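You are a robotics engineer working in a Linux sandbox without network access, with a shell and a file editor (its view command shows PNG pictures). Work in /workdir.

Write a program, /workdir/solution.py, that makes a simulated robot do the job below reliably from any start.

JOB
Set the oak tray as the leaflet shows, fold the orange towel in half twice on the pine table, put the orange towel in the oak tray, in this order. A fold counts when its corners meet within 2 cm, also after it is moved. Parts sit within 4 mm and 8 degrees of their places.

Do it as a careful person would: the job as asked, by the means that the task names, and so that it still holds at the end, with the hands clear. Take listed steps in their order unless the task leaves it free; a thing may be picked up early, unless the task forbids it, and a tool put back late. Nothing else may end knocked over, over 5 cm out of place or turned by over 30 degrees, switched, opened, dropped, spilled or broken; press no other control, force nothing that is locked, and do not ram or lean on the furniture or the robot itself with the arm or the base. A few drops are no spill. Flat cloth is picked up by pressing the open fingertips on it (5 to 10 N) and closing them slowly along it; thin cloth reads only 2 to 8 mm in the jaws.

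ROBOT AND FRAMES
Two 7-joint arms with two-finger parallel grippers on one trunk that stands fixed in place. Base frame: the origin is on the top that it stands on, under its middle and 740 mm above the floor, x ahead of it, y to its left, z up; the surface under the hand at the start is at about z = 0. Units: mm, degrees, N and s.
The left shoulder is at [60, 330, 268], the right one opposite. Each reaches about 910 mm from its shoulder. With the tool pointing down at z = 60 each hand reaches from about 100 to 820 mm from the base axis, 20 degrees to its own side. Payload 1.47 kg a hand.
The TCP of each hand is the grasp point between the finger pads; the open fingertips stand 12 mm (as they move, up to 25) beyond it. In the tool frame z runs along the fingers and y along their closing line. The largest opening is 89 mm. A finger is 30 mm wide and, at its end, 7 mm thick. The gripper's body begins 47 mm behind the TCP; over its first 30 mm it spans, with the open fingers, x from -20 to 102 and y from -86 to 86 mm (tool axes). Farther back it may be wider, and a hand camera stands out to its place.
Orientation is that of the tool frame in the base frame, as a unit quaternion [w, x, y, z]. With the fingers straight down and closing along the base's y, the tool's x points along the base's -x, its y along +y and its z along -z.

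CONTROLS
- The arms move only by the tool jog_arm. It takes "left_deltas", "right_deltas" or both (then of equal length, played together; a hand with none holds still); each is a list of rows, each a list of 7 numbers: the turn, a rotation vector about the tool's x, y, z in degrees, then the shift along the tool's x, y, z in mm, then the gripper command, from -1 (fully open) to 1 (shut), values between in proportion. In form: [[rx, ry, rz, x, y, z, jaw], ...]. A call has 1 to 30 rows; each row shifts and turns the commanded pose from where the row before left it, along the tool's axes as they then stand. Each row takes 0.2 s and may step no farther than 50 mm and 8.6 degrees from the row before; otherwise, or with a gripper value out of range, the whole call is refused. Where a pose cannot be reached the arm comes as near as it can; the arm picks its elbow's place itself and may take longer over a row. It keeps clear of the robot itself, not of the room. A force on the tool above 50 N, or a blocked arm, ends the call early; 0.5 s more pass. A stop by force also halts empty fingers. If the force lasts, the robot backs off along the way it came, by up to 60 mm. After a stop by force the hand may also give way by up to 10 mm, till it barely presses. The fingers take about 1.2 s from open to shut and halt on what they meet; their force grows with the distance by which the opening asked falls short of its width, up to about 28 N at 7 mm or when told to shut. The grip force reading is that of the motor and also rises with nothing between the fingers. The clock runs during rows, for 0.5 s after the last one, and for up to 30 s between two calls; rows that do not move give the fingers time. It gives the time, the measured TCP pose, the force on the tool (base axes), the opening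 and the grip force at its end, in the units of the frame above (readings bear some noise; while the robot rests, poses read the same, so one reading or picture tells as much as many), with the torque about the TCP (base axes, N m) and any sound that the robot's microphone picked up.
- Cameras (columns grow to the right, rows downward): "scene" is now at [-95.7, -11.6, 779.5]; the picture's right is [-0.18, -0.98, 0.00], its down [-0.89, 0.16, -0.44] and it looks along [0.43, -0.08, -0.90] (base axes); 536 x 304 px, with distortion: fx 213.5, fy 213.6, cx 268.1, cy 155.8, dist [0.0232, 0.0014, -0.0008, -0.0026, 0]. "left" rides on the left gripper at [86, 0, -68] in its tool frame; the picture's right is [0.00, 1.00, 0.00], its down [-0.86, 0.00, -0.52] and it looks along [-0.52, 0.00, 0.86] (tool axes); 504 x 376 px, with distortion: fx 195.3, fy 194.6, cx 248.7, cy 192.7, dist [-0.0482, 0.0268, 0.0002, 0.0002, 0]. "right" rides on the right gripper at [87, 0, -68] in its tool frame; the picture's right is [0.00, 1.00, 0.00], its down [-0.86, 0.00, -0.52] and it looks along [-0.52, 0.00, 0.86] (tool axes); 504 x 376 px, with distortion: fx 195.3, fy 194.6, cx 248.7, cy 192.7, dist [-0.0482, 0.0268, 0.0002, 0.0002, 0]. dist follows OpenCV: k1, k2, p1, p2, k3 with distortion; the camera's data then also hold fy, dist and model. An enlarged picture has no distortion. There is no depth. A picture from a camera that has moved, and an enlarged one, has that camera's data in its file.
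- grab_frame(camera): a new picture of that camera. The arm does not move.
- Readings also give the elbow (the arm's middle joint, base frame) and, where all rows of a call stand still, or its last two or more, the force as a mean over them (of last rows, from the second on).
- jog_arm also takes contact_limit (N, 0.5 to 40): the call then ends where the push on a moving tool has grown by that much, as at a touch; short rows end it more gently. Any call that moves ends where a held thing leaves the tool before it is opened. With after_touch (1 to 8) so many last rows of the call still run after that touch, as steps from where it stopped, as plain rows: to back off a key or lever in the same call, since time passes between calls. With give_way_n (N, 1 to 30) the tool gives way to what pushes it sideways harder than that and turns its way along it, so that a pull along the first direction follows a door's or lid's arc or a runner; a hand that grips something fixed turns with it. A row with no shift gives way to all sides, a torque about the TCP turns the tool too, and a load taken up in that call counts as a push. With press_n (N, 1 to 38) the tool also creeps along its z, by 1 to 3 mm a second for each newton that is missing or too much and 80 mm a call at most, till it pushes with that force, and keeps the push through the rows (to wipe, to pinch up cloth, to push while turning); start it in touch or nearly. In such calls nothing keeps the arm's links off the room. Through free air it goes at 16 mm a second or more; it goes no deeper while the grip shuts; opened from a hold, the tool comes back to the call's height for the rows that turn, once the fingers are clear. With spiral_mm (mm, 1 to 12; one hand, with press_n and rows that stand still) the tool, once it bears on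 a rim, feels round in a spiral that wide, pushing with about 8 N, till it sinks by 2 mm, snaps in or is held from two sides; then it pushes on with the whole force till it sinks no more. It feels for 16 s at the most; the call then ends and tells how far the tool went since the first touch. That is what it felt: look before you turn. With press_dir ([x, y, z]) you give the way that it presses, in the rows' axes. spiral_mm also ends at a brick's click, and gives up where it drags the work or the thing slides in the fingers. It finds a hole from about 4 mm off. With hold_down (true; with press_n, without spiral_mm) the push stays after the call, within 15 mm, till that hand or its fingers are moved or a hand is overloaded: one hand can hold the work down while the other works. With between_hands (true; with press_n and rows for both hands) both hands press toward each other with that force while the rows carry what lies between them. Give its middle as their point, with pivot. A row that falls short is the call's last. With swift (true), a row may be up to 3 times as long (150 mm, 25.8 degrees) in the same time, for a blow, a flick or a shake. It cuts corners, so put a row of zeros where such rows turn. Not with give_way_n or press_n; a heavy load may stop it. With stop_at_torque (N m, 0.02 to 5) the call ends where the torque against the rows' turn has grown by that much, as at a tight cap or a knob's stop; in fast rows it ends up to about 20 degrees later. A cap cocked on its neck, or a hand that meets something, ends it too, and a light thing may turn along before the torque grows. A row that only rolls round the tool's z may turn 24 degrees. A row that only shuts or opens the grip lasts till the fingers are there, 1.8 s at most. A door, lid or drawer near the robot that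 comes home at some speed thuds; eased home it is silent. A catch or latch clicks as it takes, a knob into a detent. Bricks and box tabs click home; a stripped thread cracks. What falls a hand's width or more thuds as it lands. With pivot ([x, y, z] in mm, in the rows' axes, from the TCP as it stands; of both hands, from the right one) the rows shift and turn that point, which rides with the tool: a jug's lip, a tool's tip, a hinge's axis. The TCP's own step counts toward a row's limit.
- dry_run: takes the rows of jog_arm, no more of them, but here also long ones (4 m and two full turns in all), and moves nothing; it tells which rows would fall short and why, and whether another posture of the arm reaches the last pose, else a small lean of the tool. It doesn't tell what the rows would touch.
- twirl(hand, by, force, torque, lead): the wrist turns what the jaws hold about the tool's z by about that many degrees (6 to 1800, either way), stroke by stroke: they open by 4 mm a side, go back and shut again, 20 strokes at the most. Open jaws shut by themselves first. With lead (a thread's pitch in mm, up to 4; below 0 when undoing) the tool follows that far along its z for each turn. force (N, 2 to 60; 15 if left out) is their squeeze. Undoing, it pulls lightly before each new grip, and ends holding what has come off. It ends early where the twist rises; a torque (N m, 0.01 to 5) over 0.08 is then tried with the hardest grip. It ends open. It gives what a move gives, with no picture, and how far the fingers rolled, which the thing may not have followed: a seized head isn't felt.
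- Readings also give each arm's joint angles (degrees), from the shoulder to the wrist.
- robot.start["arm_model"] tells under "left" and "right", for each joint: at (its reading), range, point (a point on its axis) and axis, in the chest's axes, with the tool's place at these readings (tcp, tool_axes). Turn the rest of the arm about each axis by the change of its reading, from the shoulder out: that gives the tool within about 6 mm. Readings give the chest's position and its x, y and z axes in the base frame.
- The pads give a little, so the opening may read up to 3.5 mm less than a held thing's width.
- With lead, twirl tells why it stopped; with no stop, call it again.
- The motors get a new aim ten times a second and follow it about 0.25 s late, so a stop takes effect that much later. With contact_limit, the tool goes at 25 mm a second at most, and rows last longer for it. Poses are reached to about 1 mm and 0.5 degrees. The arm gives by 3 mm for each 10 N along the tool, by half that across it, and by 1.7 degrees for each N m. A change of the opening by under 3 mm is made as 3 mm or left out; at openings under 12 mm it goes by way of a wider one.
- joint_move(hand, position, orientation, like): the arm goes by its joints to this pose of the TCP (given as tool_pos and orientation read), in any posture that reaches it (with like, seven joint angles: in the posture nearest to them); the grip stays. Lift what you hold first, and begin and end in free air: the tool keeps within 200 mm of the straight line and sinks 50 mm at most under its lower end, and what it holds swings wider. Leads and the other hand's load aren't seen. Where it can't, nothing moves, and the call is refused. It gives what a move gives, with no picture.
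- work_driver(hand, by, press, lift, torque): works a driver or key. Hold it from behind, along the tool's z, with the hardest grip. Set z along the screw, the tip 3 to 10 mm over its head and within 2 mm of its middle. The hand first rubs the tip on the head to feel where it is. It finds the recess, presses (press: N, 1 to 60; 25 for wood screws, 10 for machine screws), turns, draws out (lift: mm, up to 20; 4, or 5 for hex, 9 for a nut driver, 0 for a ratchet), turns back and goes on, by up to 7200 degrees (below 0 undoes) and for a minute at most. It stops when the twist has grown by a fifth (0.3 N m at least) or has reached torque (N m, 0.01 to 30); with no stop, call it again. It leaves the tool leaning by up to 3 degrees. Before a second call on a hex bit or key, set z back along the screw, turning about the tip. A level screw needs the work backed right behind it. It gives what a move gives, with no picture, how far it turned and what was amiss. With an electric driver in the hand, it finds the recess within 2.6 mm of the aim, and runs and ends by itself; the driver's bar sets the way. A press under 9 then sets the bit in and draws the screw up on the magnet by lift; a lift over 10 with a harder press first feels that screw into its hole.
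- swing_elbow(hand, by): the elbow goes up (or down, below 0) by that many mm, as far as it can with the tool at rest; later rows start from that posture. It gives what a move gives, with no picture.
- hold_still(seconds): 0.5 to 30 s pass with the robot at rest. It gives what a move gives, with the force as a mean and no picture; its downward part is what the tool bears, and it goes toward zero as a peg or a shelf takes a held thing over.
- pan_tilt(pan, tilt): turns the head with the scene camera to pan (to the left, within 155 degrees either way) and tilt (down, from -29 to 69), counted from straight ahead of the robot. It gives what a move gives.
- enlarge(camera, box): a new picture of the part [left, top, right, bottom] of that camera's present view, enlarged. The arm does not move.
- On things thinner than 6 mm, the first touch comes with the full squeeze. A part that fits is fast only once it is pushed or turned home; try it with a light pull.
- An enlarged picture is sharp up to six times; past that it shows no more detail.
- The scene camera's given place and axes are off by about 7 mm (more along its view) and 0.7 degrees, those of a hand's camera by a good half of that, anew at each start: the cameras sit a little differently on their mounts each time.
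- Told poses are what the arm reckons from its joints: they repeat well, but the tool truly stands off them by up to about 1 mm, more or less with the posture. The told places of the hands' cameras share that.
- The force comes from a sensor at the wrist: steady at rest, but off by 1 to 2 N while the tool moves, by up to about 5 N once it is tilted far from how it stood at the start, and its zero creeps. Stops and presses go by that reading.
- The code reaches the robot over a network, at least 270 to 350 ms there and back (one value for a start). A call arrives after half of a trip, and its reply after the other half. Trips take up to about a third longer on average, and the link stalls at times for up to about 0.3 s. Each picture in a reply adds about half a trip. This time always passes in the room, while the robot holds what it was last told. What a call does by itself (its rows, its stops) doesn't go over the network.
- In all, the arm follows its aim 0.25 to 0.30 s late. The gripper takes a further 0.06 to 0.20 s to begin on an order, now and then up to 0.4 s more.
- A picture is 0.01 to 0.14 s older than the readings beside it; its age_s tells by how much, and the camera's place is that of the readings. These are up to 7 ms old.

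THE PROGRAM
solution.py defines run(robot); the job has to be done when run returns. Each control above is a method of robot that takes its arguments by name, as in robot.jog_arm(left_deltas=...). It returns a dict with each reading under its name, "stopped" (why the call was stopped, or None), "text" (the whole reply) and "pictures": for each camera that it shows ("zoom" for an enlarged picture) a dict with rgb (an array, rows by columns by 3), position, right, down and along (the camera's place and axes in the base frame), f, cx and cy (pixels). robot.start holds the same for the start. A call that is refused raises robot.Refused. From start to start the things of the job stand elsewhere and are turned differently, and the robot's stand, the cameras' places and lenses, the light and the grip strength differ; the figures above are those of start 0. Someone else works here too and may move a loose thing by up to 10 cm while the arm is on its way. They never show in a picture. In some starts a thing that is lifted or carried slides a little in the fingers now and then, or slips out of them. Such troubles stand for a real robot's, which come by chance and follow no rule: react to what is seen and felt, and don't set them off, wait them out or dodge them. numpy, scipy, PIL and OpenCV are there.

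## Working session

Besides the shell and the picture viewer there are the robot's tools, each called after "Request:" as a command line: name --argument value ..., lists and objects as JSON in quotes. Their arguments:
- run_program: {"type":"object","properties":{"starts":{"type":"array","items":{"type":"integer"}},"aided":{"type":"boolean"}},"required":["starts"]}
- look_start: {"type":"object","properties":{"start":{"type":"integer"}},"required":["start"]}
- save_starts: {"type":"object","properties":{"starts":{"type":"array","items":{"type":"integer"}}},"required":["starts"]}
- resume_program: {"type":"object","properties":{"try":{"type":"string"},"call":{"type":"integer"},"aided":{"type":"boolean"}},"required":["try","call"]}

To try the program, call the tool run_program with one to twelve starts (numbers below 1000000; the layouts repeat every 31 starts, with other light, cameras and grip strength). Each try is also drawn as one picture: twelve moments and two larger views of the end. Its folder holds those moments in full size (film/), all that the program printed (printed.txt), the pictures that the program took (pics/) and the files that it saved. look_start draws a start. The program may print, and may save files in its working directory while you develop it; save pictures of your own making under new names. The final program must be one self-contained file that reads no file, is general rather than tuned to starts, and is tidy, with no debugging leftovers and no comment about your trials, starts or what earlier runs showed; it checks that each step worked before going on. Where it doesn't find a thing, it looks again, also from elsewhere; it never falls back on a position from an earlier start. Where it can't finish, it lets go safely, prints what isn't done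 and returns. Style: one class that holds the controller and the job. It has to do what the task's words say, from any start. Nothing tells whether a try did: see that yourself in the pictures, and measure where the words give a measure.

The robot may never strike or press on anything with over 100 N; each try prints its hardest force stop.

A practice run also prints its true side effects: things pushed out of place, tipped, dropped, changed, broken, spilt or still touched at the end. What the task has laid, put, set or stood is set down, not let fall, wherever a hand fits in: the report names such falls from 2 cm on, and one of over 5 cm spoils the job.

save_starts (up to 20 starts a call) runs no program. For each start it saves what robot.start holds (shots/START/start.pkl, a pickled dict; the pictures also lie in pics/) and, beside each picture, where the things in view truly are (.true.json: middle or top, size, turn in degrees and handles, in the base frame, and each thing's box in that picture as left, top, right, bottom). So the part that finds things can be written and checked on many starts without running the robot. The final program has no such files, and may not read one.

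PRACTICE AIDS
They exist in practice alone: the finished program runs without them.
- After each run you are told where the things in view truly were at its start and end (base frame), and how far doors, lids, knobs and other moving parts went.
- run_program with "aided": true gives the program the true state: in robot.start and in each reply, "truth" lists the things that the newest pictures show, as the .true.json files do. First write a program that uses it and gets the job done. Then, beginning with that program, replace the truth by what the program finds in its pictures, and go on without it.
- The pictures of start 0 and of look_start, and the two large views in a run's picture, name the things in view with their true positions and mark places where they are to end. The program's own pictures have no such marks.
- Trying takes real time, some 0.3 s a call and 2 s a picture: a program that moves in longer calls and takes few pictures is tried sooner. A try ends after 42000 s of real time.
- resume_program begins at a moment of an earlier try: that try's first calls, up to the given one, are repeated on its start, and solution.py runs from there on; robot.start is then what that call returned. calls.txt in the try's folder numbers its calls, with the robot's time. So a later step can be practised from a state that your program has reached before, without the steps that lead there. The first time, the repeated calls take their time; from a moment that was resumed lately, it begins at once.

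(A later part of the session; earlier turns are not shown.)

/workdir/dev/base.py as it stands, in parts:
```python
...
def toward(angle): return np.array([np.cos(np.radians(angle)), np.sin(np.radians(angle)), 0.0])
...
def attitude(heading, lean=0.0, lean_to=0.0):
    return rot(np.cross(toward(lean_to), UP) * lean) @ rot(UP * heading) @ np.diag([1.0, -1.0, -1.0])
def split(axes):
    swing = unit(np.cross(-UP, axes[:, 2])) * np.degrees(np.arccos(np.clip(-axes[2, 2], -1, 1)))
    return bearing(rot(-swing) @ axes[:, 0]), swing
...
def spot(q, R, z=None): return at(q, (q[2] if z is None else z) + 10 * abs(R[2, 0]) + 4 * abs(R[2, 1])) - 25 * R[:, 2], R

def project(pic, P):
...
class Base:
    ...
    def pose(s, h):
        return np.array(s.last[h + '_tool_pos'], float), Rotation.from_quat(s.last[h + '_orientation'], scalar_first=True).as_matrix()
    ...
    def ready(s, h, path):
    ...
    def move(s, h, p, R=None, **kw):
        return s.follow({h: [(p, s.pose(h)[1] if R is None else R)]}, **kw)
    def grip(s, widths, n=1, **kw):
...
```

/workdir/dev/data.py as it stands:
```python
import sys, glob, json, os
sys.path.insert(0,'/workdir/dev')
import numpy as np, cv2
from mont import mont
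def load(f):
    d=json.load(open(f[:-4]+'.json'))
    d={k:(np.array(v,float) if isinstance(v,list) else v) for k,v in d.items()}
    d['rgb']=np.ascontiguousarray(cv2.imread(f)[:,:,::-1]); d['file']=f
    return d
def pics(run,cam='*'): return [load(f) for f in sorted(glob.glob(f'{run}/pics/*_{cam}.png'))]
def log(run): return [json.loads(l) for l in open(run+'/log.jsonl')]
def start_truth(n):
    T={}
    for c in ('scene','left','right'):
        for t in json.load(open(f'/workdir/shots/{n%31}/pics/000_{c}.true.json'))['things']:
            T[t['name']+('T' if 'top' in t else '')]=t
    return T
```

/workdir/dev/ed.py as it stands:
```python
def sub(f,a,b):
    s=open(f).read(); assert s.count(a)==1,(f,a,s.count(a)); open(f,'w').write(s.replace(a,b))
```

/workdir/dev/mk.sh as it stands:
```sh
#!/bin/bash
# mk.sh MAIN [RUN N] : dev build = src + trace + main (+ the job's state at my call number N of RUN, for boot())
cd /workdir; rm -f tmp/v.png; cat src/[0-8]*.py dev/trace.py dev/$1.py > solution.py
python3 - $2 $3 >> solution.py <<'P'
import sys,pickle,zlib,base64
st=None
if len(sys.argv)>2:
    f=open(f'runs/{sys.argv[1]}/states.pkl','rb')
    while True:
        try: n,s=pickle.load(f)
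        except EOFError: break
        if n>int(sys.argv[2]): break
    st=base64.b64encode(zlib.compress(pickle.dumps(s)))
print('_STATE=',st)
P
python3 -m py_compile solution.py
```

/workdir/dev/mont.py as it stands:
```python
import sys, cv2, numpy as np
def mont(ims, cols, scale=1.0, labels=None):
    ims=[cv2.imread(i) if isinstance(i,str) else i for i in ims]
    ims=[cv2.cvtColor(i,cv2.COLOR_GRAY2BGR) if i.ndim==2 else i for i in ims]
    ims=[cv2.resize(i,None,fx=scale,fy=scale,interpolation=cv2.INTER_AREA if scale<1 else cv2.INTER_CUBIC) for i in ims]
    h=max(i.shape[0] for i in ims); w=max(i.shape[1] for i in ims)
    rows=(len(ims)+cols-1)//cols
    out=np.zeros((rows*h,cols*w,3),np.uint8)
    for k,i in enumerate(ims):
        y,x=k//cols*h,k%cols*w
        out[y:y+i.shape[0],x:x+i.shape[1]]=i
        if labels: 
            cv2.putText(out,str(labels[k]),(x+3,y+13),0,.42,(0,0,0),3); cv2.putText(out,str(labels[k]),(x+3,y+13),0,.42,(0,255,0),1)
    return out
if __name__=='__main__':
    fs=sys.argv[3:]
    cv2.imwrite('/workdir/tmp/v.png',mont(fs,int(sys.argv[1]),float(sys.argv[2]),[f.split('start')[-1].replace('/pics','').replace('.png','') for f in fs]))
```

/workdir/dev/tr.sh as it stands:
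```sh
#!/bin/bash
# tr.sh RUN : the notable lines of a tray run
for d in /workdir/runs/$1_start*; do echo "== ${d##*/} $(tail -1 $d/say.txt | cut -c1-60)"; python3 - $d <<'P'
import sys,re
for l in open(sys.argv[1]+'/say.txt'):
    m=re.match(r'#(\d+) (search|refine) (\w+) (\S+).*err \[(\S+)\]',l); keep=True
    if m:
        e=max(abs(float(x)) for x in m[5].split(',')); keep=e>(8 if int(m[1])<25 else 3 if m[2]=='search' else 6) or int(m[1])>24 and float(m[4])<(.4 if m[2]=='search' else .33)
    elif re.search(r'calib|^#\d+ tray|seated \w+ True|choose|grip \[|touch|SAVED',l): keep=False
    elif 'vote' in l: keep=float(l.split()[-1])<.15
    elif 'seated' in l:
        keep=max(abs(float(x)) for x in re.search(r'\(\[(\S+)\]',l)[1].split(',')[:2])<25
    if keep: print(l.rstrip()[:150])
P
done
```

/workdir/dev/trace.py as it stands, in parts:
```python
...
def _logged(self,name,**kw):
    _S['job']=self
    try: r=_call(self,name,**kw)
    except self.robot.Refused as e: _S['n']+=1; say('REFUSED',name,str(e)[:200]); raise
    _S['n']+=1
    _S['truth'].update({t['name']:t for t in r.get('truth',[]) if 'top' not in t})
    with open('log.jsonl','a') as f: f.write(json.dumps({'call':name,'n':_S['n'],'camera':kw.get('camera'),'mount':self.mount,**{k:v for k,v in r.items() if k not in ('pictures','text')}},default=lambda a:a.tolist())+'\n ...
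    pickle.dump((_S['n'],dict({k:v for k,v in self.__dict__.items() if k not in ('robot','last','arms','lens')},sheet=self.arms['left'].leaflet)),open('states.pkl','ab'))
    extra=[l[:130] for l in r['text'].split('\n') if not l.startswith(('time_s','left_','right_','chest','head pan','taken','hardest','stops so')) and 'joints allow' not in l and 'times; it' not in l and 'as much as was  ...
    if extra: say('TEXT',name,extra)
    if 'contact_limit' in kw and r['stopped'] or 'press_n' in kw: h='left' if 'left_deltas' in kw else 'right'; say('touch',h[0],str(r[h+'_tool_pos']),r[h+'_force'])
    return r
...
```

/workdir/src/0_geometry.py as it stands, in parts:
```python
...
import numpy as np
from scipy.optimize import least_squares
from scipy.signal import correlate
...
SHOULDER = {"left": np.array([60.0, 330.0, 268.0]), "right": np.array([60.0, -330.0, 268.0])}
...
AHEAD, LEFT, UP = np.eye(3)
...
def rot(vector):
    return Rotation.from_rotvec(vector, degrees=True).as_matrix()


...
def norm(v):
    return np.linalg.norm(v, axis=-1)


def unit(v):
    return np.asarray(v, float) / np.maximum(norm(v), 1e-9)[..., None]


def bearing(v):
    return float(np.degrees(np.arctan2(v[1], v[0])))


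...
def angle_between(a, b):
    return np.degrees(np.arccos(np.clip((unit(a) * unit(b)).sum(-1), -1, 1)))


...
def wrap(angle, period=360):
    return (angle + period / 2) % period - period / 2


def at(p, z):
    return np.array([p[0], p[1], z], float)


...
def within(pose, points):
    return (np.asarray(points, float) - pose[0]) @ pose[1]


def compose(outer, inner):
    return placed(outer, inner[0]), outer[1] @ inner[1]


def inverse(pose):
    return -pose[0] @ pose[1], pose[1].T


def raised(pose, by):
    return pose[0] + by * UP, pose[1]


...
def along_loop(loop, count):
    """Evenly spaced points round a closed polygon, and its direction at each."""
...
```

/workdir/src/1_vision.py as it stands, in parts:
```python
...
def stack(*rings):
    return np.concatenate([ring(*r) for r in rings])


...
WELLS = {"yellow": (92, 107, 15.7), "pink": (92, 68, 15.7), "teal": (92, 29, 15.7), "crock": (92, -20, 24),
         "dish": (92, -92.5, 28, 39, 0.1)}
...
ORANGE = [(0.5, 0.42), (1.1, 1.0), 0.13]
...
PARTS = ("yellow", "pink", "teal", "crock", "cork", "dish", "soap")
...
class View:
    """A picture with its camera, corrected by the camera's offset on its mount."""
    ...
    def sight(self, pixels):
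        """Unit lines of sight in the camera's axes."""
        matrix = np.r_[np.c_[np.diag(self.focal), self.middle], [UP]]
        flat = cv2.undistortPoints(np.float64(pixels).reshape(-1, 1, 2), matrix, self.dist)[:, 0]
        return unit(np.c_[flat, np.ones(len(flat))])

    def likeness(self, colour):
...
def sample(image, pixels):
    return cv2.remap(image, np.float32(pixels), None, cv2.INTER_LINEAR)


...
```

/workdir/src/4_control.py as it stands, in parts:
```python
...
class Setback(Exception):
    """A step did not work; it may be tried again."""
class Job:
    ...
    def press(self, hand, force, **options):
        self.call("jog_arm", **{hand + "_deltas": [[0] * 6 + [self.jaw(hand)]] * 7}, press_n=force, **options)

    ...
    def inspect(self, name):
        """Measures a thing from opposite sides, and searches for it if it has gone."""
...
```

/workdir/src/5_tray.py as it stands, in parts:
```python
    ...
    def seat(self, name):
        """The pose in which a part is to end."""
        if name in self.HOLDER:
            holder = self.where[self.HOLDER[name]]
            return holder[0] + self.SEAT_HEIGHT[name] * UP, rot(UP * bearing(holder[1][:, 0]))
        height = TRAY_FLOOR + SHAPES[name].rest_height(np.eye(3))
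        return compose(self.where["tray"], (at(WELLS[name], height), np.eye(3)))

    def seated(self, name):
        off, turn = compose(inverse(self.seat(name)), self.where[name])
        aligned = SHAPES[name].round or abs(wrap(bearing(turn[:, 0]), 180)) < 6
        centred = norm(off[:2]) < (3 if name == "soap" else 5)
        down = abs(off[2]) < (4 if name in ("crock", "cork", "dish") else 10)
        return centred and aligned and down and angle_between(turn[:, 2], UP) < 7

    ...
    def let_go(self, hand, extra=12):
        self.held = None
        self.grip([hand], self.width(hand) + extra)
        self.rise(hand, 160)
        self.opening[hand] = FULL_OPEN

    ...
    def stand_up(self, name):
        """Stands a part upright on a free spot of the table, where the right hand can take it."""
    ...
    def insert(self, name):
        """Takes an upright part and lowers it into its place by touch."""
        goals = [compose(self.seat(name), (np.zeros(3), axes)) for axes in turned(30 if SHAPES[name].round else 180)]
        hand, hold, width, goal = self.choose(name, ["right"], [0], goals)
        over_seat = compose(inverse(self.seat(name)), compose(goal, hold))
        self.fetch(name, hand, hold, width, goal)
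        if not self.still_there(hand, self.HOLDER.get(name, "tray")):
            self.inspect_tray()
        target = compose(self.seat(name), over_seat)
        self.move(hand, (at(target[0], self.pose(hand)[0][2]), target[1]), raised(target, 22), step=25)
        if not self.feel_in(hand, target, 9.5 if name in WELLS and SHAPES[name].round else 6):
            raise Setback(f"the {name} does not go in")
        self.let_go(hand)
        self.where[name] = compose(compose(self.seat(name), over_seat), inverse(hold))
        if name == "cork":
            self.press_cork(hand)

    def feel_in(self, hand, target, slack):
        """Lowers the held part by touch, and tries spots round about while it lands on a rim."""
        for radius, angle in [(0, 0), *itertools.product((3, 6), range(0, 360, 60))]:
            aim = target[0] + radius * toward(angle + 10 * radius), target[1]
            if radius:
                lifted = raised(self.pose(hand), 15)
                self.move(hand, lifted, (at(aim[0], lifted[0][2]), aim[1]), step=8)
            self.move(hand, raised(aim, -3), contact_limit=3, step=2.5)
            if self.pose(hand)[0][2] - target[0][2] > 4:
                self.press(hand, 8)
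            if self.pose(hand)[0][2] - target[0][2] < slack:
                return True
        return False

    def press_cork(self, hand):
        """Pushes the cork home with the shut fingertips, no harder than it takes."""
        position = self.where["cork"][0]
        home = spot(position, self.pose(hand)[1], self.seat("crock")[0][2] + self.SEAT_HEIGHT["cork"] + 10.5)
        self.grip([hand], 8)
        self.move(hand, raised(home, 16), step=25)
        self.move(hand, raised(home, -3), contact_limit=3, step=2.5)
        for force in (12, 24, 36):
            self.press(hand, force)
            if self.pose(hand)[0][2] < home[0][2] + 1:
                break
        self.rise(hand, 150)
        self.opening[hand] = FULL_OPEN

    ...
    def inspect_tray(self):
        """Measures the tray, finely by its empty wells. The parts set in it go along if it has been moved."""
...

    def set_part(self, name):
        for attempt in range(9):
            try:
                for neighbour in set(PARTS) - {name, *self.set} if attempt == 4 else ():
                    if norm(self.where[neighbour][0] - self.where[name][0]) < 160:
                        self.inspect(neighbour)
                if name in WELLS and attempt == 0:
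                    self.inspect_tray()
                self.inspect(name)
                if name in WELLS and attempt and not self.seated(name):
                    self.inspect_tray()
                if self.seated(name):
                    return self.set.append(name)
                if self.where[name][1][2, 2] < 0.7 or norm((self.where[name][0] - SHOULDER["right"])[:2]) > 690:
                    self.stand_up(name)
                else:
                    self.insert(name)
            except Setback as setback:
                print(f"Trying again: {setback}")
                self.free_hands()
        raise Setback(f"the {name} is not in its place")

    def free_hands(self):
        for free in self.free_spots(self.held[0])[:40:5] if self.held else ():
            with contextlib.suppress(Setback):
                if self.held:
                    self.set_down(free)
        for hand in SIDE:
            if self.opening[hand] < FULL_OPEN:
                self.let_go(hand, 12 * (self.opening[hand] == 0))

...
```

```bash
cd /workdir && python3 - <<'P'
import sys; sys.path.insert(0,'dev')
from ed import sub
f='src/5_tray.py'
s=open(f).read()
a=s.index('        if not self.feel_in('); b=s.index('    def press_cork')
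s=s[:a]+'''        for radius, angle in [(0, 0), *itertools.product((3, 6), range(0, 360, 60))]:
            aim = target[0] + radius * toward(angle + 10 * radius), target[1]
            if radius:
                lifted = raised(self.pose(hand), 15)
                self.move(hand, lifted, (at(aim[0], lifted[0][2]), aim[1]), step=8)
            self.move(hand, raised(aim, -3), contact_limit=3, step=2.5)
            if self.pose(hand)[0][2] - target[0][2] > 4:
                self.press(hand, 8)
            if name in self.HOLDER or self.pose(hand)[0][2] - target[0][2] < 9.5:
                self.let_go(hand)
                self.where[name] = compose(aim, inverse(hold))
                return
        raise Setback(f"the {name} does not go in")

'''+s[b:]
s=s.replace('"""Takes an upright part and lowers it into its place by touch."""','"""Takes an upright part and lowers it into its place, trying spots round about while it lands on a rim."""')
a=s.index('    def set_part'); b=s.index('    def free_hands')
s=s[:a]+'''    def make_room(self, name):
        """Measures the loose parts near a part anew, and moves one away that is close beside it."""
        gaps = {near: norm(self.where[near][0] - self.where[name][0]) for near in PARTS if near not in (name, *self.set)}
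        for near in sorted(gaps, key=gaps.get)[:3]:
            if gaps[near] < 160:
                self.inspect(near)
            if norm(self.where[near][0] - self.where[name][0]) < 60:
                return self.stand_up(near)

    def set_part(self, name):
        setbacks = pressed = 0
        for attempt in range(14):
            try:
                if setbacks >= 2:
                    setbacks = 0
                    self.make_room(name)
                if name in WELLS and attempt == 0:
                    self.inspect_tray()
                self.inspect(name)
                if name in WELLS and attempt and not self.seated(name):
                    self.inspect_tray()
                off, turn = compose(inverse(self.seat(name)), self.where[name])
                in_mouth = name == "cork" and norm(off[:2]) < 5 and turn[2, 2] > 0.97
                if in_mouth and not (pressed and self.seated(name)):
                    pressed += 1
                    self.press_cork("right")
                elif self.seated(name):
                    return self.set.append(name)
                elif turn[2, 2] < 0.7 or norm((self.where[name][0] - SHOULDER["right"])[:2]) > 690:
                    self.stand_up(name)
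                else:
                    self.insert(name)
            except Setback as setback:
                print(f"Trying again: {setback}")
                setbacks += 1
                self.free_hands()
        raise Setback(f"the {name} is not in its place")

'''+s[b:]
open(f,'w').write(s)
sub(f,'''        home = spot(position, self.pose(hand)[1], self.seat("crock")[0][2] + self.SEAT_HEIGHT["cork"] + 10.5)
        self.grip([hand], 8)
        self.move(hand, raised(home, 16), step=25)
''','''        home = spot(position, attitude(20), self.seat("crock")[0][2] + self.SEAT_HEIGHT["cork"] + 10.5)
        self.opening[hand] = 8
        self.ready(hand, [raised(home, 70), home])
        self.move(hand, raised(home, 16), step=25)
''')
sub('dev/trace.py',"if k not in ('robot','last','arms','lens')},sheet=self.arms['left'].leaflet)","if k not in ('robot','last','arms','lens')},cloth=np.int16(self.cloth[::3]),sheet=np.float32(self.arms['left'].leaflet))")
sub('dev/tr.sh',"keep=float(l.split()[-1])<.15","keep=float(l.split()[2])<.15")
P
dev/mk.sh m_tray; ls runs/*/states.pkl 2>/dev/null | head -30; du -sh runs; cat runs/039_start6/calls.txt | tail -3
```

```text
runs/033_start57/states.pkl
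runs/035_start1/states.pkl
runs/035_start29/states.pkl
runs/035_start57/states.pkl
runs/036_start1/states.pkl
runs/036_start22/states.pkl
runs/036_start26/states.pkl
runs/036_start29/states.pkl
runs/036_start5/states.pkl
runs/037_start0/states.pkl
runs/037_start19/states.pkl
runs/037_start22/states.pkl
runs/037_start26/states.pkl
runs/037_start3/states.pkl
runs/037_start5/states.pkl
runs/038_start11/states.pkl
runs/038_start12/states.pkl
runs/038_start19/states.pkl
runs/038_start23/states.pkl
runs/038_start3/states.pkl
runs/038_start5/states.pkl
runs/038_start6/states.pkl
runs/038_start9/states.pkl
runs/039_start12/states.pkl
runs/039_start13/states.pkl
runs/039_start6/states.pkl
773M	runs
265 494.3 s grab_frame
266 501.6 s jog_arm
267 501.9 s grab_frame
```

```bash
cd /workdir && python3 - <<'P'
import json,glob
for s in range(31):
    T={}
    for f in glob.glob(f'shots/{s}/pics/*.true.json'):
        d=json.load(open(f)); d=d if isinstance(d,list) else d.get('things',d)
        for t in d:
            if 'top' not in t: T[t['name']]=t
    tr=T['oak tray']; y0=tr['centre'][1]+205
    P=[(n.split()[0][:4],[int(x) for x in t['centre'][:2]]) for n,t in T.items() if n.split()[-1] in('miniature','crock','cork','dish','tablet') and t['centre'][0]>378 and t['centre'][1]>y0-40]
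    k=T['orange towel']['own_corners']
    print(s,int(tr['yaw']),'y0',int(y0),'A',[int(x) for x in k[1]],P)
P
ls runs/028_start29/ runs/027_start26 | head -20; ls runs/*/pics/*.png 2>/dev/null | wc -l; python3 -c "
import json;d=json.load(open('/workdir/shots/4/pics/000_scene.true.json'));print([t for t in (d if isinstance(d,list) else d['things']) if 'towel' in t['name']])"
```

```text
0 83 y0 -55 A [418, 74, 13] [('yell', [431, -71])]
1 -173 y0 -9 A [405, 214, 11] [('yell', [384, -15]), ('ston', [412, 70])]
2 90 y0 -9 A [526, 124, 15] [('teal', [405, -7])]
3 178 y0 -45 A [449, 92, 15] [('teal', [421, -13])]
4 89 y0 24 A [493, 234, 15] [('teal', [387, 99])]
5 89 y0 61 A [467, 192, 15] [('teal', [431, 93]), ('pink', [380, 156])]
6 90 y0 47 A [490, 159, 14] [('yell', [424, 103]), ('wide', [414, 23])]
7 88 y0 16 A [461, 153, 9] [('teal', [424, 105]), ('yell', [413, 9])]
8 80 y0 45 A [461, 247, 11] [('teal', [432, 53]), ('yell', [385, 123])]
9 175 y0 -37 A [501, 68, 14] [('teal', [415, -22]), ('pink', [424, 47])]
10 89 y0 -4 A [427, 202, 15] [('yell', [418, 17])]
11 91 y0 18 A [478, 189, 15] [('yell', [417, 2]), ('ston', [411, 72])]
12 89 y0 56 A [528, 230, 15] [('teal', [437, 41]), ('wide', [418, 107])]
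13 94 y0 -14 A [479, 165, 15] [('pink', [423, 90]), ('ston', [420, -7])]
14 97 y0 31 A [519, 187, 14] [('pink', [384, 145]), ('yell', [408, 40])]
15 84 y0 -6 A [406, 155, 15] []
16 91 y0 -50 A [465, 90, 15] [('teal', [423, 7])]
17 91 y0 85 A [417, 223, 15] [('ston', [423, 75])]
18 94 y0 69 A [532, 237, 15] [('teal', [422, 43])]
19 91 y0 71 A [500, 185, 15] [('ston', [409, 62])]
20 86 y0 20 A [465, 237, 15] [('yell', [415, 87])]
21 87 y0 41 A [467, 172, 12] [('teal', [407, 77])]
22 -91 y0 47 A [510, 225, 12] [('yell', [435, 61])]
23 -83 y0 -55 A [450, 162, 11] [('pink', [379, 106]), ('yell', [416, -1])]
24 88 y0 44 A [528, 181, 15] [('wide', [419, 33])]
25 91 y0 19 A [473, 231, 15] [('teal', [384, 85])]
26 94 y0 -75 A [491, 137, 12] [('yell', [408, 4]), ('wide', [397, -72])]
27 -94 y0 46 A [466, 281, 12] [('teal', [422, 67])]
28 90 y0 25 A [549, 242, 14] [('yell', [418, 115])]
29 -2 y0 39 A [557, 232, 15] [('teal', [412, 88]), ('yell', [421, 14])]
30 89 y0 10 A [477, 225, 15] [('teal', [432, 42]), ('pink', [379, 117])]
runs/027_start26:
calls.txt
film.png
log.jsonl
printed.txt
say.txt
solution.py

runs/028_start29/:
calls.txt
film.png
log.jsonl
printed.txt
say.txt
solution.py
0
[{'name': 'orange towel', 'centre': [598.0, 281.0, 20.0], 'corners': [[700.0, 314.0, 23.0], [555.0, 396.0, 17.0], [493.0, 234.0, 15.0], [707.0, 181.0, 9.0]], 'top_z': 67.0, 'own_corners': [[573.0, 349.0, 3.0], [493.0, 234.0, 15.0], [687.0, 241.0, 3.0], [671.0, 328.0, 9.0]], 'lies_open': 0.3, 'box': [179, 89, 226, 124]}]
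```

```bash
cd /workdir && cat > src/2_cloth.py <<'P'


def largest_patch(mask):
    """The border of the largest patch in a mask, as columns and rows."""
    loops = cv2.findContours(cv2.morphologyEx(np.uint8(mask), cv2.MORPH_OPEN, np.ones((2, 2))),
                             cv2.RETR_EXTERNAL, cv2.CHAIN_APPROX_NONE)[0]
    return max(loops, key=cv2.contourArea)[:, 0] if loops else np.zeros((1, 2), int)


def cloth_colour(views):
    """The towel's own colour in this light."""
    chroma = []
    for view in views:
        patch = cv2.fillPoly(np.zeros_like(view.clear), [largest_patch(view.likeness(ORANGE) * view.clear > 0.7)], 1)
        chroma.append(view.chroma[patch > 0])
    middle = np.median(np.concatenate(chroma), 0)
    return [0.85 * middle, 1.6 * middle, 0.15]


class Outline:
    """The border of a cloth on the table, where all views that show a spot agree on its colour."""
    SPOTS = np.stack(np.meshgrid(np.arange(250, 800, 2), np.arange(-560, 660, 2), 0.0, indexing="ij"), -1)[:, :, 0]

    def __init__(self, colour, views, height):
        pixels = [view.project(self.SPOTS + height * UP) for view in views]
        seen = np.array([sample(view.clear, px) for view, px in zip(views, pixels)]) > 0
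        likes = [sample(view.likeness(colour), px) for view, px in zip(views, pixels)]
        border = largest_patch(seen.any(0) & (np.where(seen, likes, 1).min(0) > 0.5))
        self.area = 4 * cv2.contourArea(border)
        loop = gaussian_filter1d(self.SPOTS[border[:, 1], border[:, 0]], 1.2, axis=0, mode="wrap")
        self.points = along_loop(loop, int(norm(np.roll(loop, 1, 0) - loop).sum() / 2) + 1)[0]
        self.middle = (self.points.min(0) + self.points.max(0)) / 2

    def tips(self):
        """The corners, sharpest first: each one's point, the direction into the cloth, and its angle."""
        back, ahead = (unit(np.roll(self.points, shift, 0) - self.points) for shift in (14, -14))
        angles = np.where(np.cross(ahead, back)[:, 2] > 0, angle_between(ahead, back), 180)
        sharp = np.flatnonzero((angles < 135) & (angles == minimum_filter1d(angles, 25, mode="wrap")))
        return [(self.points[i], bearing(ahead[i] + back[i]), angles[i]) for i in sharp[np.argsort(angles[sharp])]]

    def frame(self, along):
        """The pose and half sizes of the rectangle round the cloth, its x axis the long side nearest to `along`."""
        middle, sides, angle = cv2.minAreaRect(np.float32(self.points[:, :2]))
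        angle = along + wrap(angle + 90 * (sides[1] > sides[0]) - along, 180)
        return (at(middle, 0), rot(UP * angle)), np.array([max(sides), min(sides)]) / 2

    def section(self, pose, low, high):
        """Where the two sides of the cloth cross the y axis of a pose, on average over a stretch of its x axis."""
        x, y, _ = within(pose, self.points).T
        sides = [y[(x > low) & (x < high) & (y * side > 0)] for side in (-1, 1)]
        return np.array([np.median(side) if len(side) else 0 for side in sides])


def lowest_corner(colour, views):
    """The lowest point of a hanging cloth, where the lines of sight to it meet, and by how much they miss."""
    eyes, crossers = [], []
    for view in views:
        rays = view.sight(largest_patch(view.likeness(colour) * view.clear > 0.5)) @ view.pose[1].T
        slopes = rays[:, 2] / np.maximum(rays @ unit(at(view.pose[1][:, 2], 0)), 0.05)
        ray = unit(rays[slopes < slopes.min() + 0.008].mean(0))
        eyes.append(view.pose[0])
        crossers.append(np.eye(3) - np.outer(ray, ray))
    point = np.linalg.lstsq(np.concatenate(crossers), np.concatenate([c @ e for c, e in zip(crossers, eyes)]))[0]
    return point, max(norm(c @ (point - e)) for c, e in zip(crossers, eyes))
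P
sed -i 's/^from scipy.optimize/from scipy.ndimage import gaussian_filter1d, minimum_filter1d\nfrom scipy.optimize/' src/0_geometry.py
cat > tmp/c1.py <<'P'
import sys; sys.path.insert(0,'dev')
from lib import *
from mont import mont
ims=[]
for s in range(31):
    st=pickle.load(open(f'shots/{s}/start.pkl','rb')); v=view(st['pictures']['left'],np.zeros(6)); sc=View(st['pictures']['scene'],np.zeros(6))
    c=cloth_colour([sc]); o=Outline(c,[sc],10)
    d=json.load(open(f'shots/{s}/pics/000_scene.true.json')); t=[t for t in (d if isinstance(d,list) else d['things']) if 'towel' in t['name']][0]
    c=cloth_colour([v]); L=v.likeness(c)
    im=v.rgb[:,:,::-1].copy()
    for q in cv2.findContours(np.uint8(L>.5),cv2.RETR_LIST,cv2.CHAIN_APPROX_NONE)[0]: cv2.polylines(im,[q],True,(255,0,0),1)
    ims.append(im[130:,:]); print(s,(c[0]/.85*100).astype(int),end='; ')
cv2.imwrite('tmp/v.png',mont(ims[:24],4,.6,list(range(31))))
P
python3 tmp/c1.py
```

```text
0 [52 53]; 1 [54 50]; 2 [44 42]; 3 [54 55]; 4 [58 59]; 5 [39 45]; 6 [58 51]; 7 [53 55]; 8 [50 49]; 9 [56 51]; 10 [53 52]; 11 [56 57]; 12 [39 47]; 13 [54 48]; 14 [43 39]; 15 [59 58]; 16 [61 53]; 17 [58 56]; 18 [45 48]; 19 [53 50]; 20 [59 57]; 21 [54 52]; 22 [53 48]; 23 [55 48]; 24 [52 50]; 25 [54 53]; 26 [57 52]; 27 [58 55]; 28 [56 53]; 29 [52 52]; 30 [61 57]; 
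```

View /workdir/tmp/v.png

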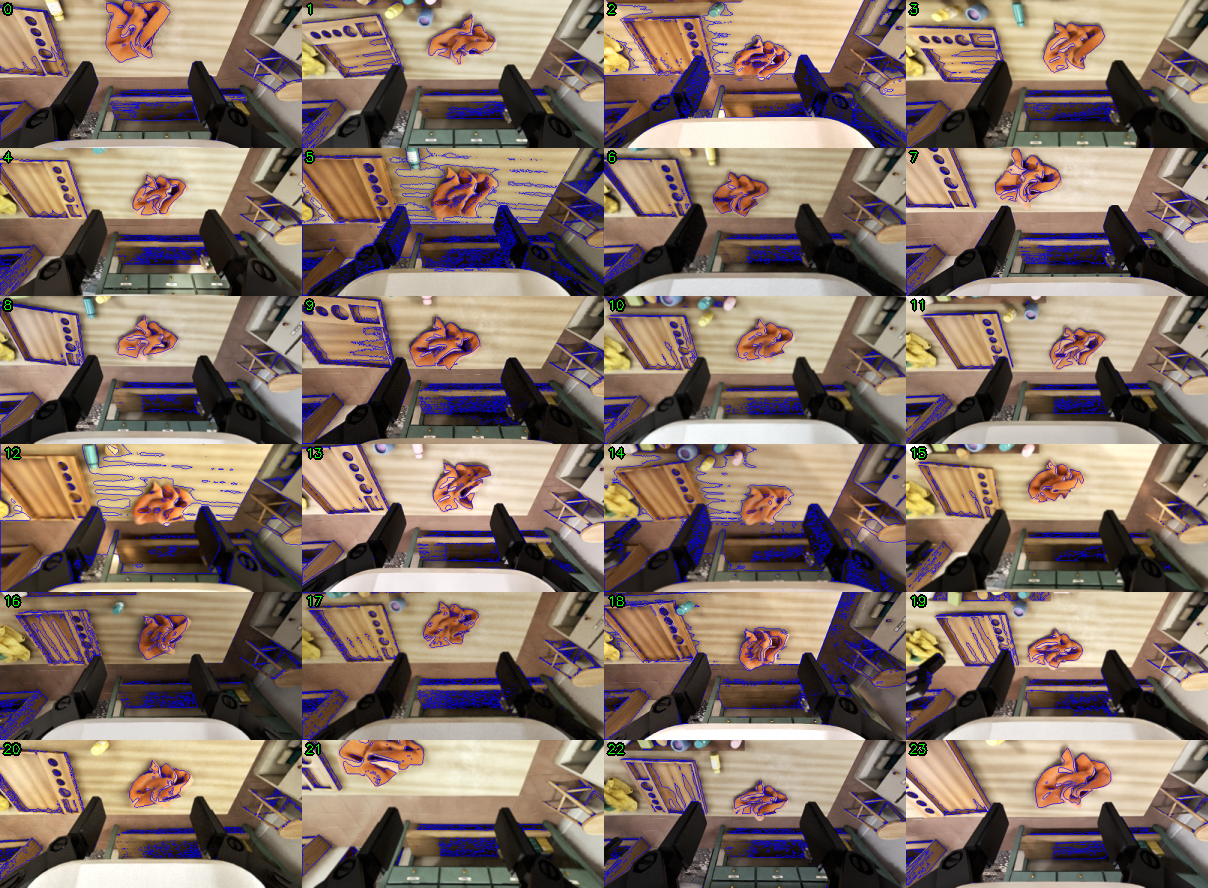

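```bash
cd /workdir && cat > tmp/c2.py <<'P'
import sys; sys.path.insert(0,'dev')
from lib import *
from mont import mont
ims=[]
for s in (2,5,7,12,13,14,16,18,21,22,28,30):
    st=pickle.load(open(f'shots/{s}/start.pkl','rb')); v=view(st['pictures']['left'],np.zeros(6))
    d=json.load(open(f'shots/{s}/pics/000_scene.true.json')); d=d if isinstance(d,list) else d['things']; g=lambda n:[t for t in d if n==t['name'] and 'top' not in t][0]
    r=np.random.default_rng(0); t=np.array(g('orange towel')['centre']); tr=np.array(g('oak tray')['centre']); b=np.array(g('toiletries board')['centre'])
    U=lambda *a:r.uniform(-1,1,(1,1500,3))*a
    sets=[(U(300,600,0)+[1100,0,-740],(120,120,120)),(U(110,40,0)+[580,t[1]+170,0],(0,200,0)),(U(120,120,0)+tr,(255,100,0)),(U(35,200,0)+b,(200,0,200)),(U(45,45,0)+t+[0,0,15],(0,120,255))]
    im=np.zeros((200,400,3),np.uint8)
    for P,c in sets:
        px=v.project(P); ok=sample(v.clear,px)[0]>0; x=np.float32(sample(cv2.GaussianBlur(v.rgb,(0,0),.8),px)[0][ok]); ch=-np.diff(np.log(x+8))
        for a,cc in zip(x,ch):
            cv2.circle(im,(int(a[1]*.78),int(199-cc[0]*180)),0,c); cv2.circle(im,(200+int(np.clip(cc[1],0,1.1)*180),int(199-cc[0]*180)),0,c)
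    im[:,200]=255; im[[19,109],::4]=255; ims.append(im)
cv2.imwrite('tmp/v.png',mont(ims,3,1,(2,5,7,12,13,14,16,18,21,22,28,30)))
P
python3 tmp/c2.py
```

```text
(no output)
```

View /workdir/tmp/v.png

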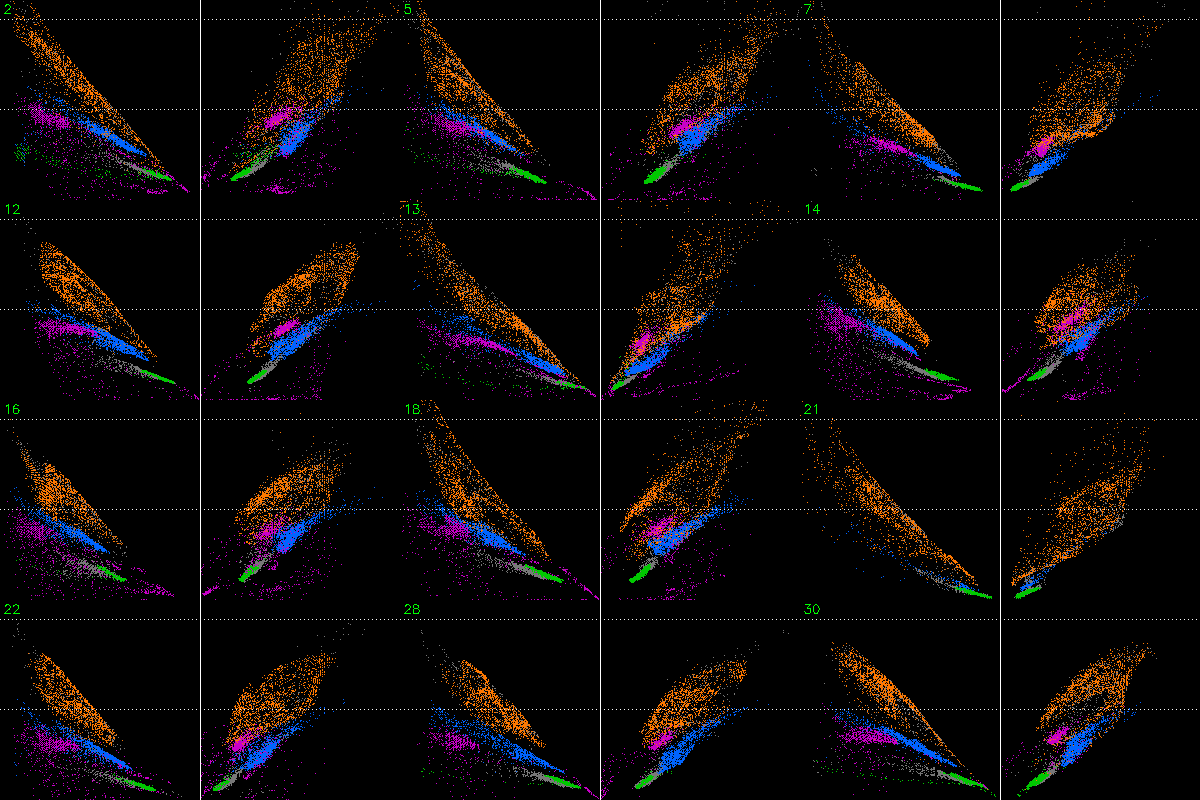

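```bash
cd /workdir && cat > tmp/c3.py <<'P'
import sys; sys.path.insert(0,'dev')
from lib import *
D=[]
for s in range(31):
  for cam in ('left','scene'):
    st=pickle.load(open(f'shots/{s}/start.pkl','rb')); v=view(st['pictures'][cam],np.zeros(6)) if cam=='left' else View(st['pictures'][cam],np.zeros(6))
    d=json.load(open(f'shots/{s}/pics/000_scene.true.json')); d=d if isinstance(d,list) else d['things']; g=lambda n:[t for t in d if n==t['name'] and 'top' not in t][0]
    r=np.random.default_rng(0); t=np.array(g('orange towel')['centre']); tr=np.array(g('oak tray')['centre']); b=np.array(g('toiletries board')['centre'])
    U=lambda *a:r.uniform(-1,1,(1,1500,3))*a
    X=[]
    for P in (U(35,35,0)+t+[0,0,15],U(110,110,0)+tr,U(35,200,0)+b,U(110,30,0)+[580,t[1]+170,0]):
        px=v.project(P); ok=sample(v.clear,px)[0]>0; X.append(np.float32(sample(cv2.GaussianBlur(v.rgb,(0,0),.8),px)[0][ok]))
    if min(map(len,X))>200 and cam=='left': D.append((s,X))
def ev(f,show=False):
    M=[]
    for s,X in D:
        F=[f(x) for x in X]; m=np.median(F[0]); q=[np.percentile(F[0],3)/m]+[np.percentile(x,97)/m for x in F[1:]]; M.append(q)
        if show: print(s,'%.2f'%m,(100*np.array(q)).astype(int),end='; ')
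    M=np.array(M); return (M[:,0]-M[:,1:3].max(1)).mean(),(M[:,0]-M[:,3]).mean()
res=[]
for c in (260,280,310,360):
  for p in (1,1.5,2,3):
    for w in (0,.25,.5):
      for o in (4,8,20):
       for k in (0,.5,1):
        f=lambda x:(np.log((x[:,0]+o)/(x[:,1]+o))+w*np.log((x[:,1]+o)/(x[:,2]+o)))/(1-((x[:,1]*(1-k)+k*x[:,0])/c)**p)
        res.append((ev(f),c,p,w,o,k))
res.sort(key=lambda r:-r[0][0]-.3*r[0][1])
for r in res[:5]: print(np.round(r[0],3)*100,r[1:])
c,p,w,o,k=res[0][1:]; ev(f,True)
P
python3 tmp/c3.py
```

```text
Traceback (most recent call last):
  File "/workdir/tmp/c3.py", line 8, in <module>
    r=np.random.default_rng(0); t=np.array(g('orange towel')['centre']); tr=np.array(g('oak tray')['centre']); b=np.array(g('toiletries board')['centre'])
                                                                                                                          ~^^^^^^^^^^^^^^^^^^^^
  File "/workdir/tmp/c3.py", line 7, in <lambda>
    d=json.load(open(f'shots/{s}/pics/000_scene.true.json')); d=d if isinstance(d,list) else d['things']; g=lambda n:[t for t in d if n==t['name'] and 'top' not in t][0]
                                                                                                                     ~~~~~~~~~~~~~~~~~~~~~~~~~~~~~~~~~~~~~~~~~~~~~~~~~^^^
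IndexError: list index out of range
```

```bash
cd /workdir && sed -i "s/if n==t\['name'\] and 'top' not in t\]\[0\]/if n==t['name'] and 'top' not in t].pop() if any(n==t['name'] for t in d) else {'centre':[345,-100,4]}/" tmp/c3.py && python3 tmp/c3.py
```

```text
[ 7.3 42.3] (310, 2, 0, 20, 1)
[ 7.1 42.3] (360, 1, 0, 20, 1)
[ 7.4 41.5] (310, 1.5, 0, 8, 1)
[ 6.9 42.9] (360, 1, 0, 8, 1)
[ 7.3 41.2] (310, 1, 0, 8, 0.5)
0 0.80 [67 53 50 22]; 1 0.73 [63 55 48 15]; 2 0.91 [62 69 55 34]; 3 0.73 [72 62 53 22]; 4 0.73 [61 58 53 15]; 5 0.76 [62 66 60 30]; 6 0.69 [71 55 50 21]; 7 0.75 [66 58 53 22]; 8 0.74 [70 46 45 16]; 9 0.76 [64 57 52 25]; 10 0.69 [75 57 48 16]; 11 0.65 [64 58 53 23]; 12 0.87 [71 68 58 33]; 13 0.77 [66 61 51 26]; 14 0.77 [71 63 59 32]; 15 0.84 [71 53 50 23]; 16 0.66 [71 69 56 33]; 17 0.68 [78 62 59 22]; 18 0.75 [65 66 58 37]; 19 0.76 [65 61 52 23]; 20 0.82 [71 57 50 26]; 22 0.68 [69 61 50 19]; 23 0.75 [66 62 52 26]; 24 0.75 [62 59 53 24]; 25 0.80 [58 57 54 25]; 26 0.65 [57 58 52 22]; 27 0.86 [65 56 49 24]; 28 0.87 [67 57 41 27]; 29 0.69 [63 57 54 19]; 30 0.94 [67 56 47 29]; 
```

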